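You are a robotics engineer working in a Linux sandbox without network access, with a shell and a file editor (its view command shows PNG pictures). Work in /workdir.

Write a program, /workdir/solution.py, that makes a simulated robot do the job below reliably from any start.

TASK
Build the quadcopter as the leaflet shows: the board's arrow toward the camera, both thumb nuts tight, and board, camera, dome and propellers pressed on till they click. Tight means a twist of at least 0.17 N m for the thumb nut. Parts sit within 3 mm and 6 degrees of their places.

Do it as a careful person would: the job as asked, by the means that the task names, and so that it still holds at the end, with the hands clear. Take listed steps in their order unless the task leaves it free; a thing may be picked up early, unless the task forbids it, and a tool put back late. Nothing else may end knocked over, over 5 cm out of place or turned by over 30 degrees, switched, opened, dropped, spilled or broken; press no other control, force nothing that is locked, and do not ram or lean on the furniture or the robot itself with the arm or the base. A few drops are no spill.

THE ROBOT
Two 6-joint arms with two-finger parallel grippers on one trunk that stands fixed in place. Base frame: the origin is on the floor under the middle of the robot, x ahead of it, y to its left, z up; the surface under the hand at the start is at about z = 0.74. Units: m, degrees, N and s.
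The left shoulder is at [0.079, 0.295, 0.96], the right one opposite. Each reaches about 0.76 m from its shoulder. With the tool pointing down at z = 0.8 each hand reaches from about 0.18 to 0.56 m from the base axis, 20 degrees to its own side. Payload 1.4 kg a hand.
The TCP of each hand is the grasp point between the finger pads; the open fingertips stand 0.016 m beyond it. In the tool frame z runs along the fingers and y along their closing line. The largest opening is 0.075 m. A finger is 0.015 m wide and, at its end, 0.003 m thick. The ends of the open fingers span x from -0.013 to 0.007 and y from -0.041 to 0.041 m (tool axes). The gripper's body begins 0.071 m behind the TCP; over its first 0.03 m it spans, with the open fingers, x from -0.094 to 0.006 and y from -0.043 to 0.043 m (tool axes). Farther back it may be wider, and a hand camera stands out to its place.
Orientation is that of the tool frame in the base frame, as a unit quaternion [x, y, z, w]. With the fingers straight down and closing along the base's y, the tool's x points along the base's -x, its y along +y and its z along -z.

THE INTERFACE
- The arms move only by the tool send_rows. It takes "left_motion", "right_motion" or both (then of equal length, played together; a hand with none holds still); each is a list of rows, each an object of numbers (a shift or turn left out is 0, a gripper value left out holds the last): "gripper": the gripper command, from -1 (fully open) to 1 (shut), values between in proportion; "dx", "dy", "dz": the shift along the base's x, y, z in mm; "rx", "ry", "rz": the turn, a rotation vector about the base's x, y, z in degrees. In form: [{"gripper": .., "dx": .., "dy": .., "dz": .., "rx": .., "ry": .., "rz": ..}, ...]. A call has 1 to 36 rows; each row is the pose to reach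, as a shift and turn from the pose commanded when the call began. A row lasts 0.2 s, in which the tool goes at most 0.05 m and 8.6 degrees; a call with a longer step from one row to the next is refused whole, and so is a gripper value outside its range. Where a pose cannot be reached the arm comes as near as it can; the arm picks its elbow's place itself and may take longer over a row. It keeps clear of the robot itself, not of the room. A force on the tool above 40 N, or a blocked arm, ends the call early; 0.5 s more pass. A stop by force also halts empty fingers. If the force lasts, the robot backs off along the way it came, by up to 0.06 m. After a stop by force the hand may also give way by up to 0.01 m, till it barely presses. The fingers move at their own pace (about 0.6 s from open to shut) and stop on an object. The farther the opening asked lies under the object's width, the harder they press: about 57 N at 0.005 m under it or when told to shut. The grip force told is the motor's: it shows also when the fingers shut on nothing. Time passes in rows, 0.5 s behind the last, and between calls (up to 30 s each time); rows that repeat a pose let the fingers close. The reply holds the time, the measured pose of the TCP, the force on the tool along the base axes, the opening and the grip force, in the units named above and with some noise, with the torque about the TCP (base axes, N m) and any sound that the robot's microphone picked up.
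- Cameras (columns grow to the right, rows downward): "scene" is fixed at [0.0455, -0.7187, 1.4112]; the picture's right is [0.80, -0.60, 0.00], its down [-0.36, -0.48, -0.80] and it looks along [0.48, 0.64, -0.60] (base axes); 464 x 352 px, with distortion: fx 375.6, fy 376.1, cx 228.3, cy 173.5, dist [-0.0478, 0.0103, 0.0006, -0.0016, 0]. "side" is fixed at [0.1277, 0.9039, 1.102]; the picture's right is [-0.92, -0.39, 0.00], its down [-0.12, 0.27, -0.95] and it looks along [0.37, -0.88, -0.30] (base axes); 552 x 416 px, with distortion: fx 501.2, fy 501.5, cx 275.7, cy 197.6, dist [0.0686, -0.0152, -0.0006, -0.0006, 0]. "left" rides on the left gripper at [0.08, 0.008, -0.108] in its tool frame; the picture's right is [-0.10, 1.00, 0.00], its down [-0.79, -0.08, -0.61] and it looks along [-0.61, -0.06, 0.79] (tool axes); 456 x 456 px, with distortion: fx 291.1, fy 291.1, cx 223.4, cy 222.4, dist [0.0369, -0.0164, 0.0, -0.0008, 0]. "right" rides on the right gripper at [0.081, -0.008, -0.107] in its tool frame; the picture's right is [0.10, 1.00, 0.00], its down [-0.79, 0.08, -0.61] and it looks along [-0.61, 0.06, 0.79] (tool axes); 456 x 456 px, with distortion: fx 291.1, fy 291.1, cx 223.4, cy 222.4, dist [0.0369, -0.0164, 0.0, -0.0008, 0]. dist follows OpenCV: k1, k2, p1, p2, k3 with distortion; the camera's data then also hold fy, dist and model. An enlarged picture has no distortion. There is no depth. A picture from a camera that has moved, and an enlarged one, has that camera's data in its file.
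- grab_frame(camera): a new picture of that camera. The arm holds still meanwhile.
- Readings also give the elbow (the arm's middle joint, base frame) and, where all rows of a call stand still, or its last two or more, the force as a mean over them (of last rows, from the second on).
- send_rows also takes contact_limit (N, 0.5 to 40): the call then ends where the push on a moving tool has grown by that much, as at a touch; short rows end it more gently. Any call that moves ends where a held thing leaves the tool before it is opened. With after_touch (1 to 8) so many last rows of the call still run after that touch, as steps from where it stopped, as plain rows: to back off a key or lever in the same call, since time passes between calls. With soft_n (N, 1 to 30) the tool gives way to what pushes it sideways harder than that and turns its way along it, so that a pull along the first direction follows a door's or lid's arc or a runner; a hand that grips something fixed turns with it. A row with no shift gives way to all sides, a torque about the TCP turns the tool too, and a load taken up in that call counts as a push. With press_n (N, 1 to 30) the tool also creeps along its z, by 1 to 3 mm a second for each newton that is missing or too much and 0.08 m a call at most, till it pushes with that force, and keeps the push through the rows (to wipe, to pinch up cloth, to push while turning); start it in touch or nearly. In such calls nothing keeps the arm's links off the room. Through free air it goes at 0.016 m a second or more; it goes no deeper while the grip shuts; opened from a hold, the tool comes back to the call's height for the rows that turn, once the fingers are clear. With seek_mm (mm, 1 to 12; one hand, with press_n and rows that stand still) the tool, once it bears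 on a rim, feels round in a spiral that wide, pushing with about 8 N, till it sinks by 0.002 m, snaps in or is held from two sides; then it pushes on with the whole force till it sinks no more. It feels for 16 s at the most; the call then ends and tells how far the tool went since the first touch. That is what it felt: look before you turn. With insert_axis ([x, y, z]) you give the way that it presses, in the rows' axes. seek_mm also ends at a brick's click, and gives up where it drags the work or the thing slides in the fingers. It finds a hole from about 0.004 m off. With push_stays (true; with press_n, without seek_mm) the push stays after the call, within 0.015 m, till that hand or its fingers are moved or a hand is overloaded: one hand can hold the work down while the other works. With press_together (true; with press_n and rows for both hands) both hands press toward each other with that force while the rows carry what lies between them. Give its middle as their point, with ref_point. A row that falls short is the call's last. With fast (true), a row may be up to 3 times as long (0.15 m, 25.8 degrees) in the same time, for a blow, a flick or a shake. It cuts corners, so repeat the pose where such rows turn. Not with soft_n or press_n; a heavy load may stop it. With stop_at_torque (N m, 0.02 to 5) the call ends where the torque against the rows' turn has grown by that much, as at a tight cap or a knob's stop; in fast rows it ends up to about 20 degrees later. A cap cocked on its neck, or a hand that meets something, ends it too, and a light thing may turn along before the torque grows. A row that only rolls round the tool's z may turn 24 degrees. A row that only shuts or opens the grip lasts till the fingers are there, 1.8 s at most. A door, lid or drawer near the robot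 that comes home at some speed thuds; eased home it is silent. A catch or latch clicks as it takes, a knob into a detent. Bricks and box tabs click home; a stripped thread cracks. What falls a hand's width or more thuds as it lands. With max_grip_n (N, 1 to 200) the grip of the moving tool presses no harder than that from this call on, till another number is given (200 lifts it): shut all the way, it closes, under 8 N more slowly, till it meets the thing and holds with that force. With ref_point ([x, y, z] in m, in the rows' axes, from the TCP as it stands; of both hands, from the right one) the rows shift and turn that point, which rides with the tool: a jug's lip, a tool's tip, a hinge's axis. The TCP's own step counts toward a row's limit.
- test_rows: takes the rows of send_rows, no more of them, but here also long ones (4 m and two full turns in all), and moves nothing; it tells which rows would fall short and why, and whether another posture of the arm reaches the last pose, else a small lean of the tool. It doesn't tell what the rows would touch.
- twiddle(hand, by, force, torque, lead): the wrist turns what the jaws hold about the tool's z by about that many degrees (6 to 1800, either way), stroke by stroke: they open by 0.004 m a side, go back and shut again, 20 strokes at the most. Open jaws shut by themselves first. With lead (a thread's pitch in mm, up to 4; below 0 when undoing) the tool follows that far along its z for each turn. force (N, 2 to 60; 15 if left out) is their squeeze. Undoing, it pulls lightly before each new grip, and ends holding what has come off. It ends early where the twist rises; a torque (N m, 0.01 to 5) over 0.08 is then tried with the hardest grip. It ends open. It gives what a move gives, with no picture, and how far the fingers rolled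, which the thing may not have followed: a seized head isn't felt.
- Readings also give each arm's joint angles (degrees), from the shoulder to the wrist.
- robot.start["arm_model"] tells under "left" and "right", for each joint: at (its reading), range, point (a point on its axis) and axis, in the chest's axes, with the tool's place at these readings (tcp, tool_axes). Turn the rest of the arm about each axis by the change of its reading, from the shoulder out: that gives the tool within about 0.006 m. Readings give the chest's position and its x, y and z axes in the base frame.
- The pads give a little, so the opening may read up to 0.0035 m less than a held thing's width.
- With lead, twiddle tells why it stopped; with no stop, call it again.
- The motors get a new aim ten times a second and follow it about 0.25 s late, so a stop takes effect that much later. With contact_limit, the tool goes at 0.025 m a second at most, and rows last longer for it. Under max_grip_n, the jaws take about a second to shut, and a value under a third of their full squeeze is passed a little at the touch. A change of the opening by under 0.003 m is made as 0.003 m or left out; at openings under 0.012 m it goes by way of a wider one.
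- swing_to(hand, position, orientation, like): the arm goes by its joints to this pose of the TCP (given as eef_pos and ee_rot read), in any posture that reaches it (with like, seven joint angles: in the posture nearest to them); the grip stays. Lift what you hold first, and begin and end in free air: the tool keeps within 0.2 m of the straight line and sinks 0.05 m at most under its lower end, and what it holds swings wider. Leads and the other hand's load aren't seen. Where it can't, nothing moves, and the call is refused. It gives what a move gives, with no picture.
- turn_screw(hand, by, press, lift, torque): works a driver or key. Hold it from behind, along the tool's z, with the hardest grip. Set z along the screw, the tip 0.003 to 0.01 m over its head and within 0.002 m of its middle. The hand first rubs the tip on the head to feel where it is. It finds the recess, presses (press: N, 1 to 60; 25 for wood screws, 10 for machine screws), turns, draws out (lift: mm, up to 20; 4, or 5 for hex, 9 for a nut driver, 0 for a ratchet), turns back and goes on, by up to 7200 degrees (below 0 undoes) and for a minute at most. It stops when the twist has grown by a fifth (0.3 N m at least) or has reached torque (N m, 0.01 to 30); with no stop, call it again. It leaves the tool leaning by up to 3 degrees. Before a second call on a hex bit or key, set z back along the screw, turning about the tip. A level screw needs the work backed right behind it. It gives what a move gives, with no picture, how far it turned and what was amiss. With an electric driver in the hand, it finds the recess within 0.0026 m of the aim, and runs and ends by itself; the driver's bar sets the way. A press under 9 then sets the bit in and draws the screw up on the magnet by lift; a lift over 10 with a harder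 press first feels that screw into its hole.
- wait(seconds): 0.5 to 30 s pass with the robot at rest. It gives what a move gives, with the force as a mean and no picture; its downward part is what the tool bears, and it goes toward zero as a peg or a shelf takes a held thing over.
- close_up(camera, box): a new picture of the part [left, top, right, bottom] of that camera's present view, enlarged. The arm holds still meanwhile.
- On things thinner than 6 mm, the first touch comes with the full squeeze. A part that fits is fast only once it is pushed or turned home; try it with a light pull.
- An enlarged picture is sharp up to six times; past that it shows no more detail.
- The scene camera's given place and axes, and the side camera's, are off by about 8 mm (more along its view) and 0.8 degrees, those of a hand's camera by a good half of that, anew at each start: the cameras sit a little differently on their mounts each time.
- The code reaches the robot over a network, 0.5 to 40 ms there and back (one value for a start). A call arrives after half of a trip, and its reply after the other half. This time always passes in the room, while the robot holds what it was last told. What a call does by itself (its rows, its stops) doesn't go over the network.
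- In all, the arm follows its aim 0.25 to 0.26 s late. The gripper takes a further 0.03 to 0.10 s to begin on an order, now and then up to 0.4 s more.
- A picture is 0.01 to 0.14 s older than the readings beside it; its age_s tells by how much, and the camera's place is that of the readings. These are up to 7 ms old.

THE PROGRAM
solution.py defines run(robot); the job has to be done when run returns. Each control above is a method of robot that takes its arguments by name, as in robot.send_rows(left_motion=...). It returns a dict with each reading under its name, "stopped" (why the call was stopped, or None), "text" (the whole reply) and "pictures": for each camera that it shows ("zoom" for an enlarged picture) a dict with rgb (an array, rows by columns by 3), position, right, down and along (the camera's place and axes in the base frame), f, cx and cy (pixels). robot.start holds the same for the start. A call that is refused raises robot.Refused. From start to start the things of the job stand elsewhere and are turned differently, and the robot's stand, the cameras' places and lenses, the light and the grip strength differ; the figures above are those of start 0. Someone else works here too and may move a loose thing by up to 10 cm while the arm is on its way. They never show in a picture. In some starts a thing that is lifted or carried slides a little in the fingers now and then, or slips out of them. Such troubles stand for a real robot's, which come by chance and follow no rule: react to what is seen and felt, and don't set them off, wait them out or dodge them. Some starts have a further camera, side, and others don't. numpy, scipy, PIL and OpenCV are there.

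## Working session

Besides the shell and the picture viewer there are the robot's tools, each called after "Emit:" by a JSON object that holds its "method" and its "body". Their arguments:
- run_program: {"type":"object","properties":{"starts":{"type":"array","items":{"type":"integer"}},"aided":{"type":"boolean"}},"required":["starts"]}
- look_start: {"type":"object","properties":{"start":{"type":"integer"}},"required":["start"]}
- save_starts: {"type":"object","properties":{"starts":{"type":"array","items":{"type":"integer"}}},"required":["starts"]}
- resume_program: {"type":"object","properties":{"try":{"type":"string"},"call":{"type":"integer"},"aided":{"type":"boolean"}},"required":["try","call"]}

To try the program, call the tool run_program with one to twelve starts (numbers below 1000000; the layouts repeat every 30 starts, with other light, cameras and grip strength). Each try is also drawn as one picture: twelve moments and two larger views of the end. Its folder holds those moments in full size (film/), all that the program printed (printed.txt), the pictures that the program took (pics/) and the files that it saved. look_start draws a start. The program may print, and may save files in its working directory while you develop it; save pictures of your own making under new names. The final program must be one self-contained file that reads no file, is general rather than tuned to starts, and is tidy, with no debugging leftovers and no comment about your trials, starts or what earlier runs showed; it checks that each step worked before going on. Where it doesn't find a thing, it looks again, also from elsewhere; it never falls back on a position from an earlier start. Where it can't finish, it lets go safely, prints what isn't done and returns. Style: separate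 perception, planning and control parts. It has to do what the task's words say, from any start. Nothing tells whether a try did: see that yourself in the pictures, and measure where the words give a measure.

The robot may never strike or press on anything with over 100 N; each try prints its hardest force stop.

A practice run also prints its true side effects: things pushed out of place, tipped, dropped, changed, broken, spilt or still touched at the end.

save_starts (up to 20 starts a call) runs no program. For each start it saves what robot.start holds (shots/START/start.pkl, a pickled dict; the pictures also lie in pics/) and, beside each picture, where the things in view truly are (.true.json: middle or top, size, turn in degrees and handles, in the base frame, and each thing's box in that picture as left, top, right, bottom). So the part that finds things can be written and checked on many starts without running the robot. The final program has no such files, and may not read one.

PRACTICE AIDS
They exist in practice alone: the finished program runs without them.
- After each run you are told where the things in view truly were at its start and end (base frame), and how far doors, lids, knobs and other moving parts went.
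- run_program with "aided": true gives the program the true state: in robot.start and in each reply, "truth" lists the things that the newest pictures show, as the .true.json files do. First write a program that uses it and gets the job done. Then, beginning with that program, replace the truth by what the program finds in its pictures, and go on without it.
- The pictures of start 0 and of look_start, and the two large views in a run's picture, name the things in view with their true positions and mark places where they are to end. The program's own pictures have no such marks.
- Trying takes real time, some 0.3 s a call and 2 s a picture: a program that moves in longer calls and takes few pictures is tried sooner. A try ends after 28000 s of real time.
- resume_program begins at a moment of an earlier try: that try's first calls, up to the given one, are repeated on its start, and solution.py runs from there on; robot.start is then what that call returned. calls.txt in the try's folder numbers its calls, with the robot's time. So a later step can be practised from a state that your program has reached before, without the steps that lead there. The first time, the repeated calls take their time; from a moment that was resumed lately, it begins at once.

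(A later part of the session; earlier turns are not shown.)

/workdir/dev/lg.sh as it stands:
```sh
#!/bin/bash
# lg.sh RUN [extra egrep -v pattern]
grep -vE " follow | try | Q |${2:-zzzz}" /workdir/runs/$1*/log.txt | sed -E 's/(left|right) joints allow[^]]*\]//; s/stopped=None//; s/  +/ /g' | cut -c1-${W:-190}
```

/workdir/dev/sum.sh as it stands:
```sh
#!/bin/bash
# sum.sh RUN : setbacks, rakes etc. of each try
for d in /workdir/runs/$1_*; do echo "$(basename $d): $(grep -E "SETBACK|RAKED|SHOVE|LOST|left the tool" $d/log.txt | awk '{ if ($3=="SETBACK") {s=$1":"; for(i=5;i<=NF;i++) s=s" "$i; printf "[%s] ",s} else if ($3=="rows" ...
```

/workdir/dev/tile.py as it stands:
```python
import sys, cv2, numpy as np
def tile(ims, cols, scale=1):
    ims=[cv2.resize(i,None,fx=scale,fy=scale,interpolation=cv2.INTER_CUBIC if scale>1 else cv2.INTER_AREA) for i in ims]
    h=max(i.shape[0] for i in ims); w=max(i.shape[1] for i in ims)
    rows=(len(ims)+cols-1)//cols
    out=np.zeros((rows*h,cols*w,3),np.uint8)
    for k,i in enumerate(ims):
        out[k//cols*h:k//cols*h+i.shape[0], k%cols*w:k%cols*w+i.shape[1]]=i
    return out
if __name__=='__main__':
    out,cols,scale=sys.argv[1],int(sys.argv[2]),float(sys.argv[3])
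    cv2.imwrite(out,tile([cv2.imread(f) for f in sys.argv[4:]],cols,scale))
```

Emit:
{"method": "run_program", "body": {"starts": [178,179,181,182,183,184,185,188,189,190,191,192]}}

```text
start 178: the program ran to its end; ended at 1176 s after 1178 calls; force stops 0; side effects: none; picture: runs/048_start178/film.png
truly, at the start (base frame, m): quadcopter hub middle [0.553, -0.101, 0.773], turned 83.0 degrees; motor arm middle [0.284, -0.193, 0.765], turned -67.0 degrees; rotor guard middle [0.523, -0.336, 0.754], turned -104.0 degrees; motor arm middle [0.344, 0.099, 0.765], turned 77.0 degrees; rotor guard middle [0.546, 0.1, 0.754], turned 96.0 degrees; motor arm middle [0.276, 0.252, 0.765], turned 37.0 degrees; rotor guard middle [0.576, 0.239, 0.754], turned 86.0 degrees; motor arm middle [0.395, -0.337, 0.765], turned -94.0 degrees; rotor guard middle [0.543, -0.497, 0.754], turned 145.0 degrees; top plate middle [0.402, -0.162, 0.748], turned -101.0 degrees; flight battery middle [0.4, -0.044, 0.755], turned -95.0 degrees; kit propeller middle [0.29, -0.427, 0.748], turned 23.0 degrees; kit propeller middle [0.239, 0.089, 0.748], turned 99.0 degrees; kit propeller middle [0.442, 0.254, 0.748], turned 0.0 degrees; kit propeller middle [0.343, -0.508, 0.748], turned -1.0 degrees; control board middle [0.299, -0.017, 0.745], turned -51.0 degrees
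truly, at the end (base frame, m): quadcopter hub middle [0.358, -0.049, 0.773], turned -97.0 degrees; motor arm middle [0.291, -0.101, 0.766], turned -141.0 degrees; rotor guard middle [0.257, -0.13, 0.778], turned -140.0 degrees; motor arm middle [0.304, 0.017, 0.766], turned 130.0 degrees; rotor guard middle [0.276, 0.052, 0.778], turned 129.0 degrees; motor arm middle [0.423, 0.005, 0.766], turned 41.0 degrees; rotor guard middle [0.458, 0.033, 0.778], turned 39.0 degrees; motor arm middle [0.412, -0.114, 0.766], turned -49.0 degrees; rotor guard middle [0.441, -0.148, 0.778], turned -49.0 degrees; top plate middle [0.358, -0.049, 0.772], turned -97.0 degrees; flight battery middle [0.358, -0.049, 0.783], turned -97.0 degrees; kit propeller middle [0.266, -0.122, 0.791], turned 38.0 degrees; kit propeller middle [0.283, 0.042, 0.791], turned 131.0 degrees; kit propeller middle [0.448, 0.026, 0.791], turned -141.0 degrees; kit propeller middle [0.433, -0.139, 0.791], turned -48.0 degrees; control board middle [0.358, -0.049, 0.756], turned -97.0 degrees
Setback: the red camera is not where it was.

start 179: the program ran to its end; ended at 1167 s after 1175 calls; force stops 0; side effects: none; picture: runs/048_start179/film.png
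truly, at the start (base frame, m): quadcopter hub middle [0.574, 0.066, 0.773], turned 98.0 degrees; motor arm middle [0.332, -0.266, 0.765], turned -107.0 degrees; rotor guard middle [0.585, -0.192, 0.754], turned -90.0 degrees; motor arm middle [0.328, 0.371, 0.765], turned -101.0 degrees; rotor guard middle [0.578, 0.253, 0.754], turned 90.0 degrees; motor arm middle [0.477, 0.292, 0.765], turned 91.0 degrees; rotor guard middle [0.699, 0.386, 0.754], turned -91.0 degrees; motor arm middle [0.471, -0.258, 0.765], turned -89.0 degrees; rotor guard middle [0.617, -0.325, 0.754], turned 28.0 degrees; top plate middle [0.523, -0.075, 0.748], turned 5.0 degrees; flight battery middle [0.34, 0.182, 0.755], turned -5.0 degrees; kit propeller middle [0.391, -0.002, 0.748], turned -126.0 degrees; kit propeller middle [0.474, 0.16, 0.748], turned -91.0 degrees; kit propeller middle [0.566, 0.434, 0.748], turned 10.0 degrees; kit propeller middle [0.475, -0.354, 0.748], turned -175.0 degrees; control board middle [0.401, 0.275, 0.745], turned 133.0 degrees
truly, at the end (base frame, m): quadcopter hub middle [0.367, 0.003, 0.773], turned -96.0 degrees; motor arm middle [0.301, -0.051, 0.766], turned -140.0 degrees; rotor guard middle [0.451, -0.095, 0.778], turned -49.0 degrees; motor arm middle [0.313, 0.069, 0.766], turned 130.0 degrees; rotor guard middle [0.465, 0.087, 0.778], turned 41.0 degrees; motor arm middle [0.431, 0.058, 0.766], turned 42.0 degrees; rotor guard middle [0.267, -0.08, 0.778], turned -140.0 degrees; motor arm middle [0.421, -0.061, 0.766], turned -48.0 degrees; rotor guard middle [0.284, 0.103, 0.778], turned 130.0 degrees; top plate middle [0.367, 0.003, 0.772], turned 84.0 degrees; flight battery middle [0.368, 0.002, 0.783], turned 84.0 degrees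; kit propeller middle [0.276, -0.072, 0.791], turned -141.0 degrees; kit propeller middle [0.291, 0.094, 0.791], turned -49.0 degrees; kit propeller middle [0.456, 0.08, 0.791], turned 40.0 degrees; kit propeller middle [0.443, -0.086, 0.791], turned 132.0 degrees; control board middle [0.367, 0.003, 0.756], turned -96.0 degrees
Setback: the right hand was stopped.

start 181: the program ran to its end; ended at 1385 s after 1386 calls; force stops 1, the hardest at 40 N; side effects: none; picture: runs/048_start181/film.png
truly, at the start (base frame, m): quadcopter hub middle [0.455, -0.007, 0.773], turned -76.0 degrees; motor arm middle [0.413, -0.27, 0.765], turned -89.0 degrees; rotor guard middle [0.568, -0.234, 0.754], turned -81.0 degrees; motor arm middle [0.277, 0.348, 0.765], turned -48.0 degrees; rotor guard middle [0.522, 0.197, 0.754], turned 154.0 degrees; motor arm middle [0.399, 0.175, 0.765], turned 110.0 degrees; rotor guard middle [0.576, 0.337, 0.754], turned 97.0 degrees; motor arm middle [0.343, -0.421, 0.765], turned 6.0 degrees; rotor guard middle [0.597, -0.37, 0.754], turned -84.0 degrees; top plate middle [0.44, -0.15, 0.748], turned 0.0 degrees; flight battery middle [0.605, -0.102, 0.755], turned -87.0 degrees; kit propeller middle [0.312, -0.329, 0.748], turned -23.0 degrees; kit propeller middle [0.399, 0.308, 0.748], turned 9.0 degrees; kit propeller middle [0.416, 0.381, 0.748], turned 6.0 degrees; kit propeller middle [0.311, -0.216, 0.748], turned 124.0 degrees; control board middle [0.314, 0.063, 0.745], turned 84.0 degrees
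truly, at the end (base frame, m): quadcopter hub middle [0.408, -0.01, 0.773], turned -91.0 degrees; motor arm middle [0.348, -0.07, 0.766], turned -133.0 degrees; rotor guard middle [0.498, -0.102, 0.778], turned -45.0 degrees; motor arm middle [0.348, 0.05, 0.766], turned 135.0 degrees; rotor guard middle [0.316, 0.082, 0.778], turned 135.0 degrees; motor arm middle [0.467, 0.051, 0.766], turned 47.0 degrees; rotor guard middle [0.498, 0.083, 0.778], turned 46.0 degrees; motor arm middle [0.467, -0.07, 0.766], turned -46.0 degrees; rotor guard middle [0.317, -0.103, 0.778], turned -133.0 degrees; top plate middle [0.408, -0.01, 0.772], turned -91.0 degrees; flight battery middle [0.408, -0.01, 0.783], turned -91.0 degrees; kit propeller middle [0.49, 0.075, 0.791], turned 45.0 degrees; kit propeller middle [0.325, 0.074, 0.791], turned -44.0 degrees; kit propeller middle [0.326, -0.094, 0.791], turned 46.0 degrees; kit propeller middle [0.49, -0.094, 0.791], turned -45.0 degrees; control board middle [0.408, -0.01, 0.756], turned -90.0 degrees
Setback: the right hand was stopped.
Setback: the teal battery does not go in.

start 182: the program ran to its end; ended at 1233 s after 1219 calls; force stops 0; side effects: none; picture: runs/048_start182/film.png
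truly, at the start (base frame, m): quadcopter hub middle [0.361, 0.173, 0.773], turned -72.0 degrees; motor arm middle [0.359, -0.212, 0.765], turned 0.0 degrees; rotor guard middle [0.585, -0.192, 0.754], turned -90.0 degrees; motor arm middle [0.357, 0.315, 0.765], turned 17.0 degrees; rotor guard middle [0.604, 0.21, 0.754], turned 61.0 degrees; motor arm middle [0.52, 0.06, 0.765], turned 134.0 degrees; rotor guard middle [0.596, 0.36, 0.754], turned 101.0 degrees; motor arm middle [0.323, -0.336, 0.765], turned -21.0 degrees; rotor guard middle [0.719, -0.258, 0.754], turned -157.0 degrees; top plate middle [0.499, -0.079, 0.748], turned -21.0 degrees; flight battery middle [0.642, -0.072, 0.755], turned -178.0 degrees; kit propeller middle [0.459, -0.339, 0.748], turned 20.0 degrees; kit propeller middle [0.414, 0.38, 0.748], turned 4.0 degrees; kit propeller middle [0.439, 0.432, 0.748], turned 0.0 degrees; kit propeller middle [0.551, -0.318, 0.748], turned 82.0 degrees; control board middle [0.304, 0.428, 0.745], turned -86.0 degrees
truly, at the end (base frame, m): quadcopter hub middle [0.367, 0.036, 0.773], turned -94.0 degrees; motor arm middle [0.303, -0.02, 0.766], turned -139.0 degrees; rotor guard middle [0.454, -0.06, 0.778], turned -47.0 degrees; motor arm middle [0.312, 0.101, 0.766], turned 130.0 degrees; rotor guard middle [0.464, 0.121, 0.778], turned 41.0 degrees; motor arm middle [0.431, 0.092, 0.766], turned 42.0 degrees; rotor guard middle [0.269, -0.049, 0.778], turned -139.0 degrees; motor arm middle [0.423, -0.028, 0.766], turned -47.0 degrees; rotor guard middle [0.284, 0.135, 0.778], turned 130.0 degrees; top plate middle [0.367, 0.035, 0.772], turned -95.0 degrees; flight battery middle [0.367, 0.036, 0.783], turned 85.0 degrees; kit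 propeller middle [0.278, -0.041, 0.791], turned 40.0 degrees; kit propeller middle [0.291, 0.126, 0.791], turned -50.0 degrees; kit propeller middle [0.455, 0.114, 0.791], turned 42.0 degrees; kit propeller middle [0.445, -0.051, 0.791], turned -46.0 degrees; control board middle [0.367, 0.036, 0.756], turned -94.0 degrees
Setback: the right hand was stopped.
Setback: the nut slipped out of the fingers.

start 183: the program ran to its end; ended at 1165 s after 1186 calls; force stops 0; side effects: none; picture: runs/048_start183/film.png
truly, at the start (base frame, m): quadcopter hub middle [0.482, 0.038, 0.773], turned -95.0 degrees; motor arm middle [0.373, -0.203, 0.765], turned 152.0 degrees; rotor guard middle [0.66, -0.21, 0.754], turned -93.0 degrees; motor arm middle [0.401, 0.292, 0.765], turned 92.0 degrees; rotor guard middle [0.579, 0.253, 0.754], turned 64.0 degrees; motor arm middle [0.47, 0.287, 0.765], turned 90.0 degrees; rotor guard middle [0.617, 0.398, 0.754], turned 84.0 degrees; motor arm middle [0.476, -0.225, 0.765], turned -78.0 degrees; rotor guard middle [0.62, -0.355, 0.754], turned 42.0 degrees; top plate middle [0.49, -0.1, 0.748], turned 0.0 degrees; flight battery middle [0.444, 0.192, 0.755], turned -78.0 degrees; kit propeller middle [0.341, -0.346, 0.748], turned -38.0 degrees; kit propeller middle [0.446, 0.414, 0.748], turned 17.0 degrees; kit propeller middle [0.336, 0.266, 0.748], turned 83.0 degrees; kit propeller middle [0.474, -0.367, 0.748], turned 8.0 degrees; control board middle [0.364, 0.012, 0.745], turned 148.0 degrees
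truly, at the end (base frame, m): quadcopter hub middle [0.367, 0.001, 0.773], turned -93.0 degrees; motor arm middle [0.305, -0.057, 0.766], turned -136.0 degrees; rotor guard middle [0.456, -0.093, 0.778], turned -45.0 degrees; motor arm middle [0.31, 0.063, 0.766], turned 133.0 degrees; rotor guard middle [0.46, 0.09, 0.778], turned 44.0 degrees; motor arm middle [0.429, 0.059, 0.766], turned 45.0 degrees; rotor guard middle [0.279, 0.096, 0.778], turned 133.0 degrees; motor arm middle [0.425, -0.061, 0.766], turned -45.0 degrees; rotor guard middle [0.273, -0.088, 0.778], turned -136.0 degrees; top plate middle [0.366, 0.0, 0.772], turned 87.0 degrees; flight battery middle [0.366, 0.0, 0.783], turned -93.0 degrees; kit propeller middle [0.282, -0.08, 0.791], turned -136.0 degrees; kit propeller middle [0.288, 0.087, 0.791], turned -46.0 degrees; kit propeller middle [0.452, 0.082, 0.791], turned 44.0 degrees; kit propeller middle [0.448, -0.085, 0.791], turned -45.0 degrees; control board middle [0.367, 0.001, 0.756], turned -93.0 degrees

start 184: the program ran to its end; ended at 1218 s after 1201 calls; force stops 0; side effects: none; picture: runs/048_start184/film.png
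truly, at the start (base frame, m): quadcopter hub middle [0.484, 0.092, 0.773], turned -91.0 degrees; motor arm middle [0.356, -0.156, 0.765], turned -66.0 degrees; rotor guard middle [0.626, -0.115, 0.754], turned -83.0 degrees; motor arm middle [0.366, 0.393, 0.765], turned 95.0 degrees; rotor guard middle [0.616, 0.289, 0.754], turned 7.0 degrees; motor arm middle [0.485, 0.35, 0.765], turned 91.0 degrees; rotor guard middle [0.589, 0.429, 0.754], turned 87.0 degrees; motor arm middle [0.461, -0.166, 0.765], turned -89.0 degrees; rotor guard middle [0.683, -0.257, 0.754], turned -97.0 degrees; top plate middle [0.49, -0.05, 0.748], turned 0.0 degrees; flight battery middle [0.498, 0.224, 0.755], turned 27.0 degrees; kit propeller middle [0.333, -0.282, 0.748], turned 122.0 degrees; kit propeller middle [0.365, 0.258, 0.748], turned -89.0 degrees; kit propeller middle [0.465, 0.474, 0.748], turned -6.0 degrees; kit propeller middle [0.529, -0.234, 0.748], turned 116.0 degrees; control board middle [0.424, 0.252, 0.745], turned -78.0 degrees
truly, at the end (base frame, m): quadcopter hub middle [0.37, -0.001, 0.773], turned -93.0 degrees; motor arm middle [0.308, -0.059, 0.766], turned -135.0 degrees; rotor guard middle [0.283, 0.095, 0.778], turned 132.0 degrees; motor arm middle [0.313, 0.062, 0.765], turned 132.0 degrees; rotor guard middle [0.277, -0.091, 0.778], turned -135.0 degrees; motor arm middle [0.433, 0.056, 0.765], turned 43.0 degrees; rotor guard middle [0.466, 0.086, 0.778], turned 41.0 degrees; motor arm middle [0.428, -0.062, 0.766], turned -45.0 degrees; rotor guard middle [0.46, -0.094, 0.778], turned -45.0 degrees; top plate middle [0.369, 0.0, 0.772], turned -93.0 degrees; flight battery middle [0.37, 0.0, 0.783], turned 87.0 degrees; kit propeller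 middle [0.285, -0.082, 0.791], turned 44.0 degrees; kit propeller middle [0.292, 0.087, 0.791], turned -48.0 degrees; kit propeller middle [0.457, 0.079, 0.791], turned 41.0 degrees; kit propeller middle [0.451, -0.086, 0.791], turned -44.0 degrees; control board middle [0.37, -0.001, 0.756], turned -93.0 degrees

start 185: the program ran to its end; ended at 1136 s after 1146 calls; force stops 0; side effects: none; picture: runs/048_start185/film.png
truly, at the start (base frame, m): quadcopter hub middle [0.45, -0.015, 0.773], turned -90.0 degrees; motor arm middle [0.314, -0.292, 0.765], turned -125.0 degrees; rotor guard middle [0.539, -0.169, 0.754], turned -147.0 degrees; motor arm middle [0.293, 0.314, 0.765], turned -8.0 degrees; rotor guard middle [0.59, 0.215, 0.754], turned 85.0 degrees; motor arm middle [0.375, 0.138, 0.765], turned -61.0 degrees; rotor guard middle [0.546, 0.347, 0.754], turned 77.0 degrees; motor arm middle [0.418, -0.284, 0.765], turned -97.0 degrees; rotor guard middle [0.576, -0.386, 0.754], turned -92.0 degrees; top plate middle [0.295, 0.001, 0.748], turned 9.0 degrees; flight battery middle [0.577, 0.084, 0.755], turned -49.0 degrees; kit propeller middle [0.534, -0.288, 0.748], turned 10.0 degrees; kit propeller middle [0.423, 0.352, 0.748], turned -73.0 degrees; kit propeller middle [0.302, 0.378, 0.748], turned -169.0 degrees; kit propeller middle [0.308, -0.163, 0.748], turned 179.0 degrees; control board middle [0.255, 0.216, 0.745], turned 9.0 degrees
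truly, at the end (base frame, m): quadcopter hub middle [0.356, 0.024, 0.773], turned -97.0 degrees; motor arm middle [0.29, -0.029, 0.766], turned -140.0 degrees; rotor guard middle [0.255, -0.058, 0.778], turned -140.0 degrees; motor arm middle [0.303, 0.091, 0.766], turned 128.0 degrees; rotor guard middle [0.276, 0.126, 0.778], turned 128.0 degrees; motor arm middle [0.422, 0.077, 0.766], turned 40.0 degrees; rotor guard middle [0.456, 0.106, 0.778], turned 40.0 degrees; motor arm middle [0.409, -0.042, 0.766], turned -49.0 degrees; rotor guard middle [0.439, -0.075, 0.778], turned -49.0 degrees; top plate middle [0.356, 0.023, 0.772], turned -97.0 degrees; flight battery middle [0.355, 0.023, 0.783], turned -97.0 degrees; kit propeller middle [0.264, -0.05, 0.791], turned 38.0 degrees; kit propeller middle [0.283, 0.116, 0.791], turned -51.0 degrees; kit propeller middle [0.446, 0.098, 0.791], turned -142.0 degrees; kit propeller middle [0.431, -0.067, 0.791], turned 132.0 degrees; control board middle [0.356, 0.024, 0.756], turned -97.0 degrees

start 188: the program ran to its end; ended at 1267 s after 1246 calls; force stops 0; side effects: none; picture: runs/048_start188/film.png
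truly, at the start (base frame, m): quadcopter hub middle [0.49, 0.254, 0.773], turned -99.0 degrees; motor arm middle [0.293, 0.083, 0.765], turned 84.0 degrees; rotor guard middle [0.585, 0.008, 0.754], turned -90.0 degrees; motor arm middle [0.336, 0.21, 0.765], turned -173.0 degrees; rotor guard middle [0.555, 0.47, 0.754], turned 96.0 degrees; motor arm middle [0.416, 0.542, 0.765], turned -102.0 degrees; rotor guard middle [0.57, 0.591, 0.754], turned 85.0 degrees; motor arm middle [0.443, -0.041, 0.765], turned 76.0 degrees; rotor guard middle [0.604, -0.121, 0.754], turned 5.0 degrees; top plate middle [0.457, 0.098, 0.748], turned 2.0 degrees; flight battery middle [0.612, 0.202, 0.755], turned -2.0 degrees; kit propeller middle [0.327, -0.101, 0.748], turned 177.0 degrees; kit propeller middle [0.338, 0.411, 0.748], turned -24.0 degrees; kit propeller middle [0.388, 0.634, 0.748], turned -6.0 degrees; kit propeller middle [0.484, -0.147, 0.748], turned 27.0 degrees; control board middle [0.424, 0.399, 0.745], turned -6.0 degrees
truly, at the end (base frame, m): quadcopter hub middle [0.378, 0.022, 0.773], turned -92.0 degrees; motor arm middle [0.32, 0.085, 0.766], turned 133.0 degrees; rotor guard middle [0.469, -0.071, 0.778], turned -46.0 degrees; motor arm middle [0.317, -0.037, 0.766], turned -134.0 degrees; rotor guard middle [0.29, 0.117, 0.778], turned 132.0 degrees; motor arm middle [0.437, -0.039, 0.766], turned -44.0 degrees; rotor guard middle [0.285, -0.069, 0.778], turned -135.0 degrees; motor arm middle [0.44, 0.08, 0.766], turned 43.0 degrees; rotor guard middle [0.473, 0.111, 0.778], turned 42.0 degrees; top plate middle [0.377, 0.023, 0.772], turned 88.0 degrees; flight battery middle [0.377, 0.023, 0.783], turned 88.0 degrees; kit propeller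 middle [0.463, 0.102, 0.791], turned -137.0 degrees; kit propeller middle [0.298, 0.109, 0.791], turned -46.0 degrees; kit propeller middle [0.294, -0.06, 0.791], turned 45.0 degrees; kit propeller middle [0.461, -0.062, 0.791], turned 137.0 degrees; control board middle [0.378, 0.022, 0.756], turned -92.0 degrees

start 189: the program ran to its end; ended at 1169 s after 1191 calls; force stops 0; side effects: none; picture: runs/048_start189/film.png
truly, at the start (base frame, m): quadcopter hub middle [0.497, 0.059, 0.773], turned -106.0 degrees; motor arm middle [0.33, -0.231, 0.765], turned 43.0 degrees; rotor guard middle [0.668, -0.179, 0.754], turned -71.0 degrees; motor arm middle [0.407, 0.241, 0.765], turned 82.0 degrees; rotor guard middle [0.599, 0.27, 0.754], turned 76.0 degrees; motor arm middle [0.484, 0.22, 0.765], turned 93.0 degrees; rotor guard middle [0.578, 0.392, 0.754], turned 90.0 degrees; motor arm middle [0.48, -0.25, 0.765], turned -100.0 degrees; rotor guard middle [0.72, -0.324, 0.754], turned 166.0 degrees; top plate middle [0.511, -0.093, 0.748], turned -6.0 degrees; flight battery middle [0.34, 0.098, 0.755], turned -56.0 degrees; kit propeller middle [0.379, -0.365, 0.748], turned 178.0 degrees; kit propeller middle [0.302, 0.265, 0.748], turned 172.0 degrees; kit propeller middle [0.339, 0.429, 0.748], turned 1.0 degrees; kit propeller middle [0.418, -0.278, 0.748], turned 92.0 degrees; control board middle [0.299, 0.347, 0.745], turned 104.0 degrees
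truly, at the end (base frame, m): quadcopter hub middle [0.363, -0.024, 0.773], turned -95.0 degrees; motor arm middle [0.298, -0.078, 0.766], turned -140.0 degrees; rotor guard middle [0.448, -0.122, 0.778], turned -48.0 degrees; motor arm middle [0.308, 0.04, 0.766], turned 132.0 degrees; rotor guard middle [0.263, -0.107, 0.778], turned -140.0 degrees; motor arm middle [0.427, 0.031, 0.766], turned 42.0 degrees; rotor guard middle [0.46, 0.061, 0.778], turned 42.0 degrees; motor arm middle [0.419, -0.089, 0.766], turned -48.0 degrees; rotor guard middle [0.278, 0.073, 0.778], turned 132.0 degrees; top plate middle [0.364, -0.025, 0.772], turned -95.0 degrees; flight battery middle [0.363, -0.025, 0.783], turned -95.0 degrees; kit propeller middle [0.272, -0.099, 0.791], turned -141.0 degrees; kit propeller middle [0.286, 0.064, 0.791], turned 133.0 degrees; kit propeller middle [0.452, 0.053, 0.791], turned 41.0 degrees; kit propeller middle [0.44, -0.113, 0.791], turned -47.0 degrees; control board middle [0.363, -0.024, 0.756], turned -95.0 degrees

start 190: the program ran to its end; ended at 1214 s after 1231 calls; force stops 0; side effects: none; picture: runs/048_start190/film.png
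truly, at the start (base frame, m): quadcopter hub middle [0.45, -0.015, 0.773], turned -90.0 degrees; motor arm middle [0.388, -0.265, 0.765], turned -90.0 degrees; rotor guard middle [0.513, -0.261, 0.754], turned -94.0 degrees; motor arm middle [0.286, 0.252, 0.765], turned -28.0 degrees; rotor guard middle [0.576, 0.17, 0.754], turned 110.0 degrees; motor arm middle [0.425, 0.237, 0.765], turned 90.0 degrees; rotor guard middle [0.572, 0.343, 0.754], turned -92.0 degrees; motor arm middle [0.414, -0.388, 0.765], turned 1.0 degrees; rotor guard middle [0.572, -0.381, 0.754], turned -87.0 degrees; top plate middle [0.455, -0.15, 0.748], turned 1.0 degrees; flight battery middle [0.614, 0.028, 0.755], turned -80.0 degrees; kit propeller middle [0.594, -0.118, 0.748], turned 74.0 degrees; kit propeller middle [0.27, 0.023, 0.748], turned -177.0 degrees; kit propeller middle [0.393, 0.33, 0.748], turned 10.0 degrees; kit propeller middle [0.272, -0.275, 0.748], turned -118.0 degrees; control board middle [0.284, -0.183, 0.745], turned 144.0 degrees
truly, at the end (base frame, m): quadcopter hub middle [0.355, 0.006, 0.773], turned -95.0 degrees; motor arm middle [0.291, -0.05, 0.766], turned -138.0 degrees; rotor guard middle [0.258, -0.079, 0.778], turned -139.0 degrees; motor arm middle [0.3, 0.07, 0.766], turned 132.0 degrees; rotor guard middle [0.27, 0.103, 0.778], turned 133.0 degrees; motor arm middle [0.42, 0.061, 0.766], turned 42.0 degrees; rotor guard middle [0.453, 0.09, 0.778], turned 42.0 degrees; motor arm middle [0.41, -0.059, 0.766], turned -48.0 degrees; rotor guard middle [0.44, -0.092, 0.778], turned -48.0 degrees; top plate middle [0.354, 0.006, 0.772], turned -95.0 degrees; flight battery middle [0.354, 0.005, 0.783], turned -95.0 degrees; kit propeller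 middle [0.267, -0.071, 0.791], turned 41.0 degrees; kit propeller middle [0.278, 0.094, 0.791], turned 134.0 degrees; kit propeller middle [0.444, 0.083, 0.791], turned 41.0 degrees; kit propeller middle [0.432, -0.083, 0.791], turned 132.0 degrees; control board middle [0.355, 0.006, 0.756], turned -96.0 degrees
Setback: the green board is not where it was.
Setback: there is no room for the yellow guard.

start 191: the program ran to its end; ended at 1124 s after 1119 calls; force stops 0; side effects: none; picture: runs/048_start191/film.png
truly, at the start (base frame, m): quadcopter hub middle [0.467, -0.115, 0.773], turned -90.0 degrees; motor arm middle [0.269, -0.342, 0.765], turned -40.0 degrees; rotor guard middle [0.543, -0.354, 0.754], turned -87.0 degrees; motor arm middle [0.39, 0.107, 0.765], turned -179.0 degrees; rotor guard middle [0.577, 0.102, 0.754], turned -156.0 degrees; motor arm middle [0.266, 0.141, 0.765], turned 55.0 degrees; rotor guard middle [0.573, 0.24, 0.754], turned 97.0 degrees; motor arm middle [0.429, -0.377, 0.765], turned -77.0 degrees; rotor guard middle [0.553, -0.475, 0.754], turned -94.0 degrees; top plate middle [0.44, -0.25, 0.748], turned 0.0 degrees; flight battery middle [0.272, -0.215, 0.755], turned 159.0 degrees; kit propeller middle [0.311, -0.437, 0.748], turned -14.0 degrees; kit propeller middle [0.361, 0.002, 0.748], turned 166.0 degrees; kit propeller middle [0.472, 0.077, 0.748], turned -90.0 degrees; kit propeller middle [0.411, -0.503, 0.748], turned 7.0 degrees; control board middle [0.385, 0.226, 0.745], turned 156.0 degrees
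truly, at the end (base frame, m): quadcopter hub middle [0.352, 0.012, 0.773], turned -93.0 degrees; motor arm middle [0.289, -0.045, 0.766], turned -138.0 degrees; rotor guard middle [0.439, -0.084, 0.778], turned -48.0 degrees; motor arm middle [0.295, 0.075, 0.766], turned 132.0 degrees; rotor guard middle [0.256, -0.075, 0.778], turned -136.0 degrees; motor arm middle [0.415, 0.069, 0.766], turned 43.0 degrees; rotor guard middle [0.448, 0.099, 0.778], turned 43.0 degrees; motor arm middle [0.409, -0.051, 0.766], turned -48.0 degrees; rotor guard middle [0.266, 0.108, 0.778], turned 132.0 degrees; top plate middle [0.353, 0.011, 0.772], turned -93.0 degrees; flight battery middle [0.353, 0.011, 0.783], turned 87.0 degrees; kit propeller middle [0.265, -0.067, 0.791], turned 42.0 degrees; kit propeller middle [0.274, 0.099, 0.791], turned 132.0 degrees; kit propeller middle [0.439, 0.091, 0.791], turned 42.0 degrees; kit propeller middle [0.431, -0.075, 0.791], turned -47.0 degrees; control board middle [0.352, 0.012, 0.756], turned -94.0 degrees

start 192: the program ran to its end; ended at 1212 s after 1207 calls; force stops 0; side effects: none; picture: runs/048_start192/film.png
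truly, at the start (base frame, m): quadcopter hub middle [0.5, 0.035, 0.773], turned -90.0 degrees; motor arm middle [0.321, -0.16, 0.765], turned -117.0 degrees; rotor guard middle [0.609, -0.171, 0.754], turned -92.0 degrees; motor arm middle [0.458, 0.304, 0.765], turned -71.0 degrees; rotor guard middle [0.607, 0.203, 0.754], turned 105.0 degrees; motor arm middle [0.353, 0.409, 0.765], turned 9.0 degrees; rotor guard middle [0.579, 0.341, 0.754], turned 105.0 degrees; motor arm middle [0.437, -0.257, 0.765], turned 137.0 degrees; rotor guard middle [0.652, -0.346, 0.754], turned 141.0 degrees; top plate middle [0.465, -0.096, 0.748], turned -1.0 degrees; flight battery middle [0.288, 0.029, 0.755], turned -153.0 degrees; kit propeller middle [0.356, -0.023, 0.748], turned -90.0 degrees; kit propeller middle [0.458, 0.189, 0.748], turned -138.0 degrees; kit propeller middle [0.321, 0.309, 0.748], turned 60.0 degrees; kit propeller middle [0.437, -0.35, 0.748], turned 8.0 degrees; control board middle [0.37, 0.096, 0.745], turned -137.0 degrees
truly, at the end (base frame, m): quadcopter hub middle [0.369, -0.036, 0.773], turned -94.0 degrees; motor arm middle [0.306, -0.092, 0.766], turned -138.0 degrees; rotor guard middle [0.458, -0.131, 0.778], turned -46.0 degrees; motor arm middle [0.313, 0.027, 0.766], turned 132.0 degrees; rotor guard middle [0.284, 0.06, 0.778], turned 132.0 degrees; motor arm middle [0.432, 0.021, 0.766], turned 44.0 degrees; rotor guard middle [0.464, 0.052, 0.778], turned 43.0 degrees; motor arm middle [0.427, -0.099, 0.765], turned -46.0 degrees; rotor guard middle [0.272, -0.122, 0.778], turned -139.0 degrees; top plate middle [0.37, -0.037, 0.772], turned -94.0 degrees; flight battery middle [0.37, -0.037, 0.783], turned -94.0 degrees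; kit propeller middle [0.455, 0.044, 0.791], turned 43.0 degrees; kit propeller middle [0.292, 0.052, 0.791], turned 133.0 degrees; kit propeller middle [0.281, -0.114, 0.791], turned 40.0 degrees; kit propeller middle [0.449, -0.122, 0.791], turned -45.0 degrees; control board middle [0.369, -0.036, 0.756], turned -94.0 degrees
```

```bash
cd /workdir; export OMP_NUM_THREADS=1; dev/sum.sh 048; ls runs/048_start178 | grep -v "^o\|^snap"; ls runs/048_start178/film; python3 -c "
import cv2
print(cv2.imread('runs/048_start178/film.png').shape)"; for d in runs/048_*; do echo "$(basename $d): $(grep -E ' TURN ' $d/log.txt | awk '{print $6}' | awk '{a[NR]=$1} END{for(i=3;i<=NR;i++) if ((a[i]+a[i-1]+a[i-2])/3>=0.245) printf "%d:(%s %s %s) ",i,a[i-2],a[i-1],a[i]}') | press: $(grep -E ' PRESS .* True' $d/log.txt | awk '{printf "%s ",$4}')"; done
```

```text
048_start178: 186:LOST-camera [186: red camera is not where it was] 
048_start179: 891:LEFT [891: right hand was stopped] 
048_start181: 1153:LEFT [1153: right hand was stopped] [1276: teal battery does not go in] 
048_start182: 272:RAKED-battery 339:LEFT [339: right hand was stopped] [635: nut slipped out of the fingers] 
048_start183: 
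048_start184: 1090:LEFT 
048_start185: 
048_start188: 313:RAKED-battery 328:RAKED-battery 
048_start189: 60:LOST-arm 
048_start190: 167:LOST-board [167: green board is not where it was] [901: is no room for the yellow guard] 
048_start191: 
048_start192: 1201:SHOVE-[-2.24 
calls.txt
film
film.png
log.txt
pics
printed.txt
solution.py
00_0s.png
01_32s.png
02_82s.png
03_126s.png
04_178s.png
05_280s.png
06_386s.png
07_602s.png
08_707s.png
09_826s.png
10_1017s.png
11_1176s.png
(1000, 1280, 3)
048_start178: 69:(0.17 0.26 0.32) 141:(0.28 0.21 0.31)  | press: 23 23 23 23 15 15 23 
048_start179: 61:(0.14 0.23 0.41) 133:(0.22 0.25 0.29)  | press: 30 30 23 23 23 23 30 
048_start181: 55:(0.25 0.26 0.51) 56:(0.26 0.51 0.01) 126:(0.22 0.22 0.39)  | press: 23 30 23 23 15 15 23 
048_start182: 55:(0.26 0.33 0.33) 114:(0.24 0.25 0.26)  | press: 23 23 23 30 15 23 23 
048_start183: 69:(0.18 0.37 0.42) 70:(0.37 0.42 0.00) 123:(0.27 0.18 0.31)  | press: 23 23 15 23 15 23 30 
048_start184: 63:(0.19 0.37 0.41) 64:(0.37 0.41 0.03) 125:(0.26 0.18 0.32)  | press: 23 30 23 15 23 23 23 
048_start185: 63:(0.10 0.33 0.34) 118:(0.21 0.27 0.30)  | press: 23 23 15 23 23 23 30 
048_start188: 69:(0.21 0.26 0.27) 70:(0.26 0.27 0.49) 71:(0.27 0.49 0.02) 124:(0.26 0.23 0.29)  | press: 30 23 30 15 15 23 30 
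048_start189: 63:(0.22 0.27 0.35) 125:(0.19 0.26 0.33)  | press: 23 23 23 15 23 23 23 
048_start190: 62:(0.24 0.28 0.27) 119:(0.25 0.21 0.30)  | press: 23 23 23 23 30 23 23 
048_start191: 55:(0.20 0.34 0.28) 118:(0.17 0.27 0.32)  | press: 23 23 15 15 23 15 23 
048_start192: 56:(0.24 0.30 0.38) 120:(0.22 0.26 0.26) 121:(0.26 0.26 0.29)  | press: 23 23 15 23 15 15 
```

```bash
cd /workdir; export OMP_NUM_THREADS=1; fs=""; for d in runs/048_*; do fs="$fs $(ls $d/o*_look.jpg | tail -1)"; done; python3 dev/tile.py v/a.png 4 0.85 $fs; W=200 dev/lg.sh 048_start192 zzzz | awk '$1>=1185' | grep -vE " Q | follow "; W=170 dev/lg.sh 048_start182 zzzz | awk '$1>=610 && $1<=660' | grep -vE " Q | follow "
```

```text
1185 1183s rows left 12 {'press_n': 1, 'insert_axis': [0, 0, -1], 'push_stays': True} F [-4.1, 4.3, 7.7] M [0.04, 0.02, 0.0] w 0.03
1186 1184s rows left 1 {} F [3.1, -3.1, 0.7] M [0.04, 0.03, 0.0] w 0.03
1188 1185s rows left 2 {} F [-1.5, 1.9, -0.7] M [0.02, 0.06, 0.0] w 0.03
1189 1185s held white dome 0.76 60.40 [-0.19 0.07 0. 0.56 1.57 -0.18] free 0.76 [-0.41 0.14 0.15 0.58 1.83 -0.08]
1190 1186s rows left 1 {} F [2.0, -3.5, -1.0] M [0.04, 0.0, 0.01] w 0.03
1192 1186s held white dome 0.78 58.00 [-0.14 0.06 -0.01 0.56 1.52 -0.65] free 0.78 [-0.29 0.12 0.06 0.63 1.75 -1.2 ]
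1193 1188s rows left 2 {} F [-8.1, 6.9, -0.8] M [-0.05, 0.0, -0.05] w 0.03
1194 1188s held white dome 0.75 67.60 [-0.23 0.1 0.06 0.51 1.51 -0.19] free 0.75 [-0.49 0.16 0.26 0.49 1.74 0.6 ]
1194 1188s HOVER white dome [-1.13 -0.01 9.49 0.05 0.42 0.62] [0. 0.]
1195 1189s rows left 3 {} F [-3.3, 2.5, 3.3] M [0.05, -0.02, 0.01] w 0.03
1195 1189s TAP -0.99 [ 0.44 -0.93 1.22 -0.15 0.06 -0.02]
1196 1189s held white dome 0.75 74.20 [-0.23 0.12 0.03 0.63 1.57 -0.69] free 0.75 [-0.44 0.19 0.17 0.73 1.84 -0.15]
1196 1189s SEEN white dome [ 1.08 -1.09 0.85 -0.04 0.15 -0.55]
1197 1192s rows left 12 {'press_n': 15, 'insert_axis': [0, 0, -1], 'push_stays': True} F [-0.8, 0.2, 14.5] M [0.17, 0.12, 0.0] w 0.03
1197 1192s PRESS 15 False [-0.8, 0.2, 14.5] [ 0.64 -1.36 -0.14 -0.17 -0.61 -0.55]
1198 1195s rows left 12 {'press_n': 23, 'insert_axis': [0, 0, -1], 'push_stays': True} F [-4.3, 4.1, 22.0] M [0.19, 0.13, 0.01] w 0.03
1198 1195s PRESS 23 False [-4.3, 4.1, 22.0] [ 1.03 -1.62 -1.73 -0.13 -0.95 -0.53]
1199 1198s rows left 12 {'press_n': 30, 'insert_axis': [0, 0, -1], 'push_stays': True} F [-8.5, 8.3, 28.4] M [0.17, 0.08, -0.02] w 0.03
1199 1198s PRESS 30 False [-8.5, 8.3, 28.4] [ 1.42 -1.98 -3.14 -0.11 -1.06 -0.52]
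1200 1201s rows left 12 {'press_n': 1, 'insert_axis': [0, 0, -1], 'push_stays': True} F [-9.1, 7.5, 7.5] M [-0.04, -0.06, 0.05] w 0.03
1201 1205s rows left 3 {'contact_limit': 33} stopped=stopped in row 3 (left hand): the arm was blocked; the commanded pose is now the measured one heard=snap stops so far=1 stopped in row 3 (left hand
1201 1205s SHOVE True [-2.24 -2.34 -0.02 -0.28 -0.4 -0.68]
1202 1206s rows left 1 {} stops so far=1 F [-0.1, 0.5, 1.8] M [0.02, 0.02, 0.02] w 0.04
1203 1207s rows left 2 {} stops so far=1 F [-8.0, 7.0, -1.5] M [-0.03, -0.07, 0.09] w 0.04
1205 1207s misfit white dome 0.70 82.00 [-0.13 -1.64 0.49 0.12 0.03 -1.48]
1205 1207s SNAP 1205
1207 1212s rows left 17 {} stops so far=1 F [2.7, -0.4, 1.3] M [-0.01, -0.02, 0.05] w 0.07
610 630s rows right 3 {} F [0.5, -0.9, 1.6] M [-0.02, 0.01, 0.0] w 0.02
610 630s TAP 7.71 [-0.32 -0.05 9.97 0.24 -0.21 -0.04]
611 631s rows right 2 {} F [0.4, 0.2, 1.1] M [0.05, -0.17, -0.03] w 0.02
611 631s TAP 3.50 [-0.76 -0.29 6.17 0.18 -0.12 -0.04]
612 631s held purple nut 0.82 100.00 [-0.08 0.13 0.44 0.46 -1.51 -5.83] free 0.85 [-0.36 0.08 0.89 0.46 -1.63 -6.72]
612 631s moved? 0.58 [-0.36 -0.63 0.06 0.02 0.11 0.43]
612 631s SEEN purple nut [ 0.09 0.26 6.28 0.11 0.65 -0.85]
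613 632s rows right 1 {} F [-1.0, -0.2, 0.0] M [-0.05, 0.02, 0.0] w 0.03
614 633s rows right 2 {} F [-5.1, -3.9, -2.3] M [0.04, -0.08, 0.02] w 0.03
616 633s moved? 0.61 [-0.15 0.87 0.35 -0.43 -0.08 0.14]
616 633s misfit purple nut 0.86 115.40 [ 0.19 0.65 6.36 0.23 0.08 -5.64]
616 633s SNAP 616
616 633s HOLDER 3.33 [ 0.45 -0.05] 48.00 104.22
617 634s rows right 1 {} F [-4.5, -2.5, -2.1] M [0.05, -0.06, -0.05] w 0.03
618 640s rows right 23 {} F [8.1, 1.9, -1.3] M [-0.15, 0.09, -0.03] w 0.04
619 640s rows right 1 {} F [7.6, 1.7, -1.6] M [0.0, 0.06, -0.04] w 0.04
622 641s rows right 1 {} F [-2.7, -0.5, 1.4] M [-0.02, 0.13, 0.0] w 0.04
624 642s rows right 3 {} F [-0.4, -0.2, 0.6] M [-0.05, 0.06, 0.04] w 0.04
624 642s take error [-2.46 0.38 -0.59 -0.08 0.12 0.01]
625 643s rows right 1 {} F [-2.6, -0.3, 1.9] M [-0.1, 0.0, -0.05] w 0.04
625 643s take error [ 0.71 -0.01 0.97 -0.1 -0.14 0.1 ]
626 644s rows right 1 {} F [-2.0, -0.2, 0.7] M [-0.02, -0.03, 0.0] w 0.03
626 644s gripped white arm 26.20 27.90
627 647s rows left 11 {} F [1.8, 1.1, -1.5] M [-0.07, -0.03, -0.08] w 0.04
630 649s rows left 1 {} F [1.2, -0.6, 1.5] M [0.01, 0.05, 0.03] w 0.04
632 649s misfit purple nut 0.77 110.80 [-0.15 0.58 5.46 -0.73 -0.25 -2.85]
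633 650s rows left 3 {} F [-7.0, 2.6, 11.3] M [0.16, -0.24, 0.1] w 0.04
634 651s rows left 1 {} F [-3.0, 1.8, 8.5] M [0.17, 0.05, 0.02] w 0.00
635 655s rows left 14 {} F [1.1, -2.0, 5.9] M [0.04, 0.04, 0.06] w 0.00
635 655s SETBACK the nut slipped out of the fingers
636 656s rows left 1 {} F [-0.7, 0.8, 9.2] M [0.05, 0.01, 0.05] w 0.01
637 657s rows right 1 {} F [-1.7, 0.4, 0.6] M [-0.02, 0.04, 0.0] w 0.03
638 658s rows left 2 {} F [-1.0, 0.6, -2.2] M [-0.09, -0.03, 0.01] w 0.01
639 659s rows right 2 {} F [3.1, 1.2, -0.7] M [0.08, -0.09, 0.08] w 0.03
639 659s HOLDER 3.38 [ 0.45 -0.05] 48.00 105.60
640 662s rows left 11 {} F [4.5, 1.1, 2.3] M [-0.05, 0.01, 0.03] w 0.07
641 662s rows right 2 {} F [-9.2, -1.5, 0.7] M [-0.08, -0.04, -0.09] w 0.04
644 664s rows right 1 {} F [-2.9, -1.1, 0.8] M [-0.03, 0.07, 0.03] w 0.04
646 665s rows right 3 {} F [-1.4, 0.2, 2.7] M [-0.02, 0.11, -0.03] w 0.04
646 665s take error [ 1.17 0.51 -0.01 -0.12 0.15 0.37]
647 666s rows right 1 {} F [0.9, 1.1, 1.3] M [-0.1, -0.04, 0.01] w 0.03
647 666s gripped white arm 26.30 27.90
648 668s rows left 11 {} F [0.1, 0.9, 2.8] M [0.06, 0.04, -0.08] w 0.04
651 670s rows left 1 {} F [-4.2, 3.9, 0.8] M [-0.09, 0.01, -0.09] w 0.04
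653 670s misfit purple nut 0.76 110.80 [-0.14 0.59 5.27 -0.77 -0.19 -4.82]
654 672s rows left 2 {} F [-0.9, 1.3, 0.8] M [0.02, 0.03, -0.01] w 0.04
655 672s rows left 1 {} F [-0.2, 1.2, 0.6] M [-0.07, -0.06, -0.01] w 0.02
656 676s rows left 14 {} F [-3.7, 2.7, -0.2] M [0.07, -0.01, 0.05] w 0.02
656 676s TURN -30 0.08 -0.03 23.60 [ 0.71 0.8 4.71 0. 0.45 -0.19]
657 679s rows left 14 {} F [0.2, 0.2, -3.5] M [-0.31, -0.24, 0.1] w 0.02
657 679s TURN -140 0.08 0.02 23.60 [ 0.37 -0.7 4.22 0.51 0.49 -0.47]
658 680s rows left 2 {} F [3.6, -1.3, -2.2] M [0.05, -0.05, 0.07] w 0.02
658 680s TURN -150 0.08 -0.01 23.60 [ 1.07 -0.76 3.97 0.24 0.4 -0.44]
659 681s rows left 1 {} F [0.4, -0.8, -1.2] M [0.03, -0.02, 0.02] w 0.04
660 685s rows left 20 {} F [4.6, -2.4, -1.1] M [0.03, 0.04, -0.04] w 0.04
```

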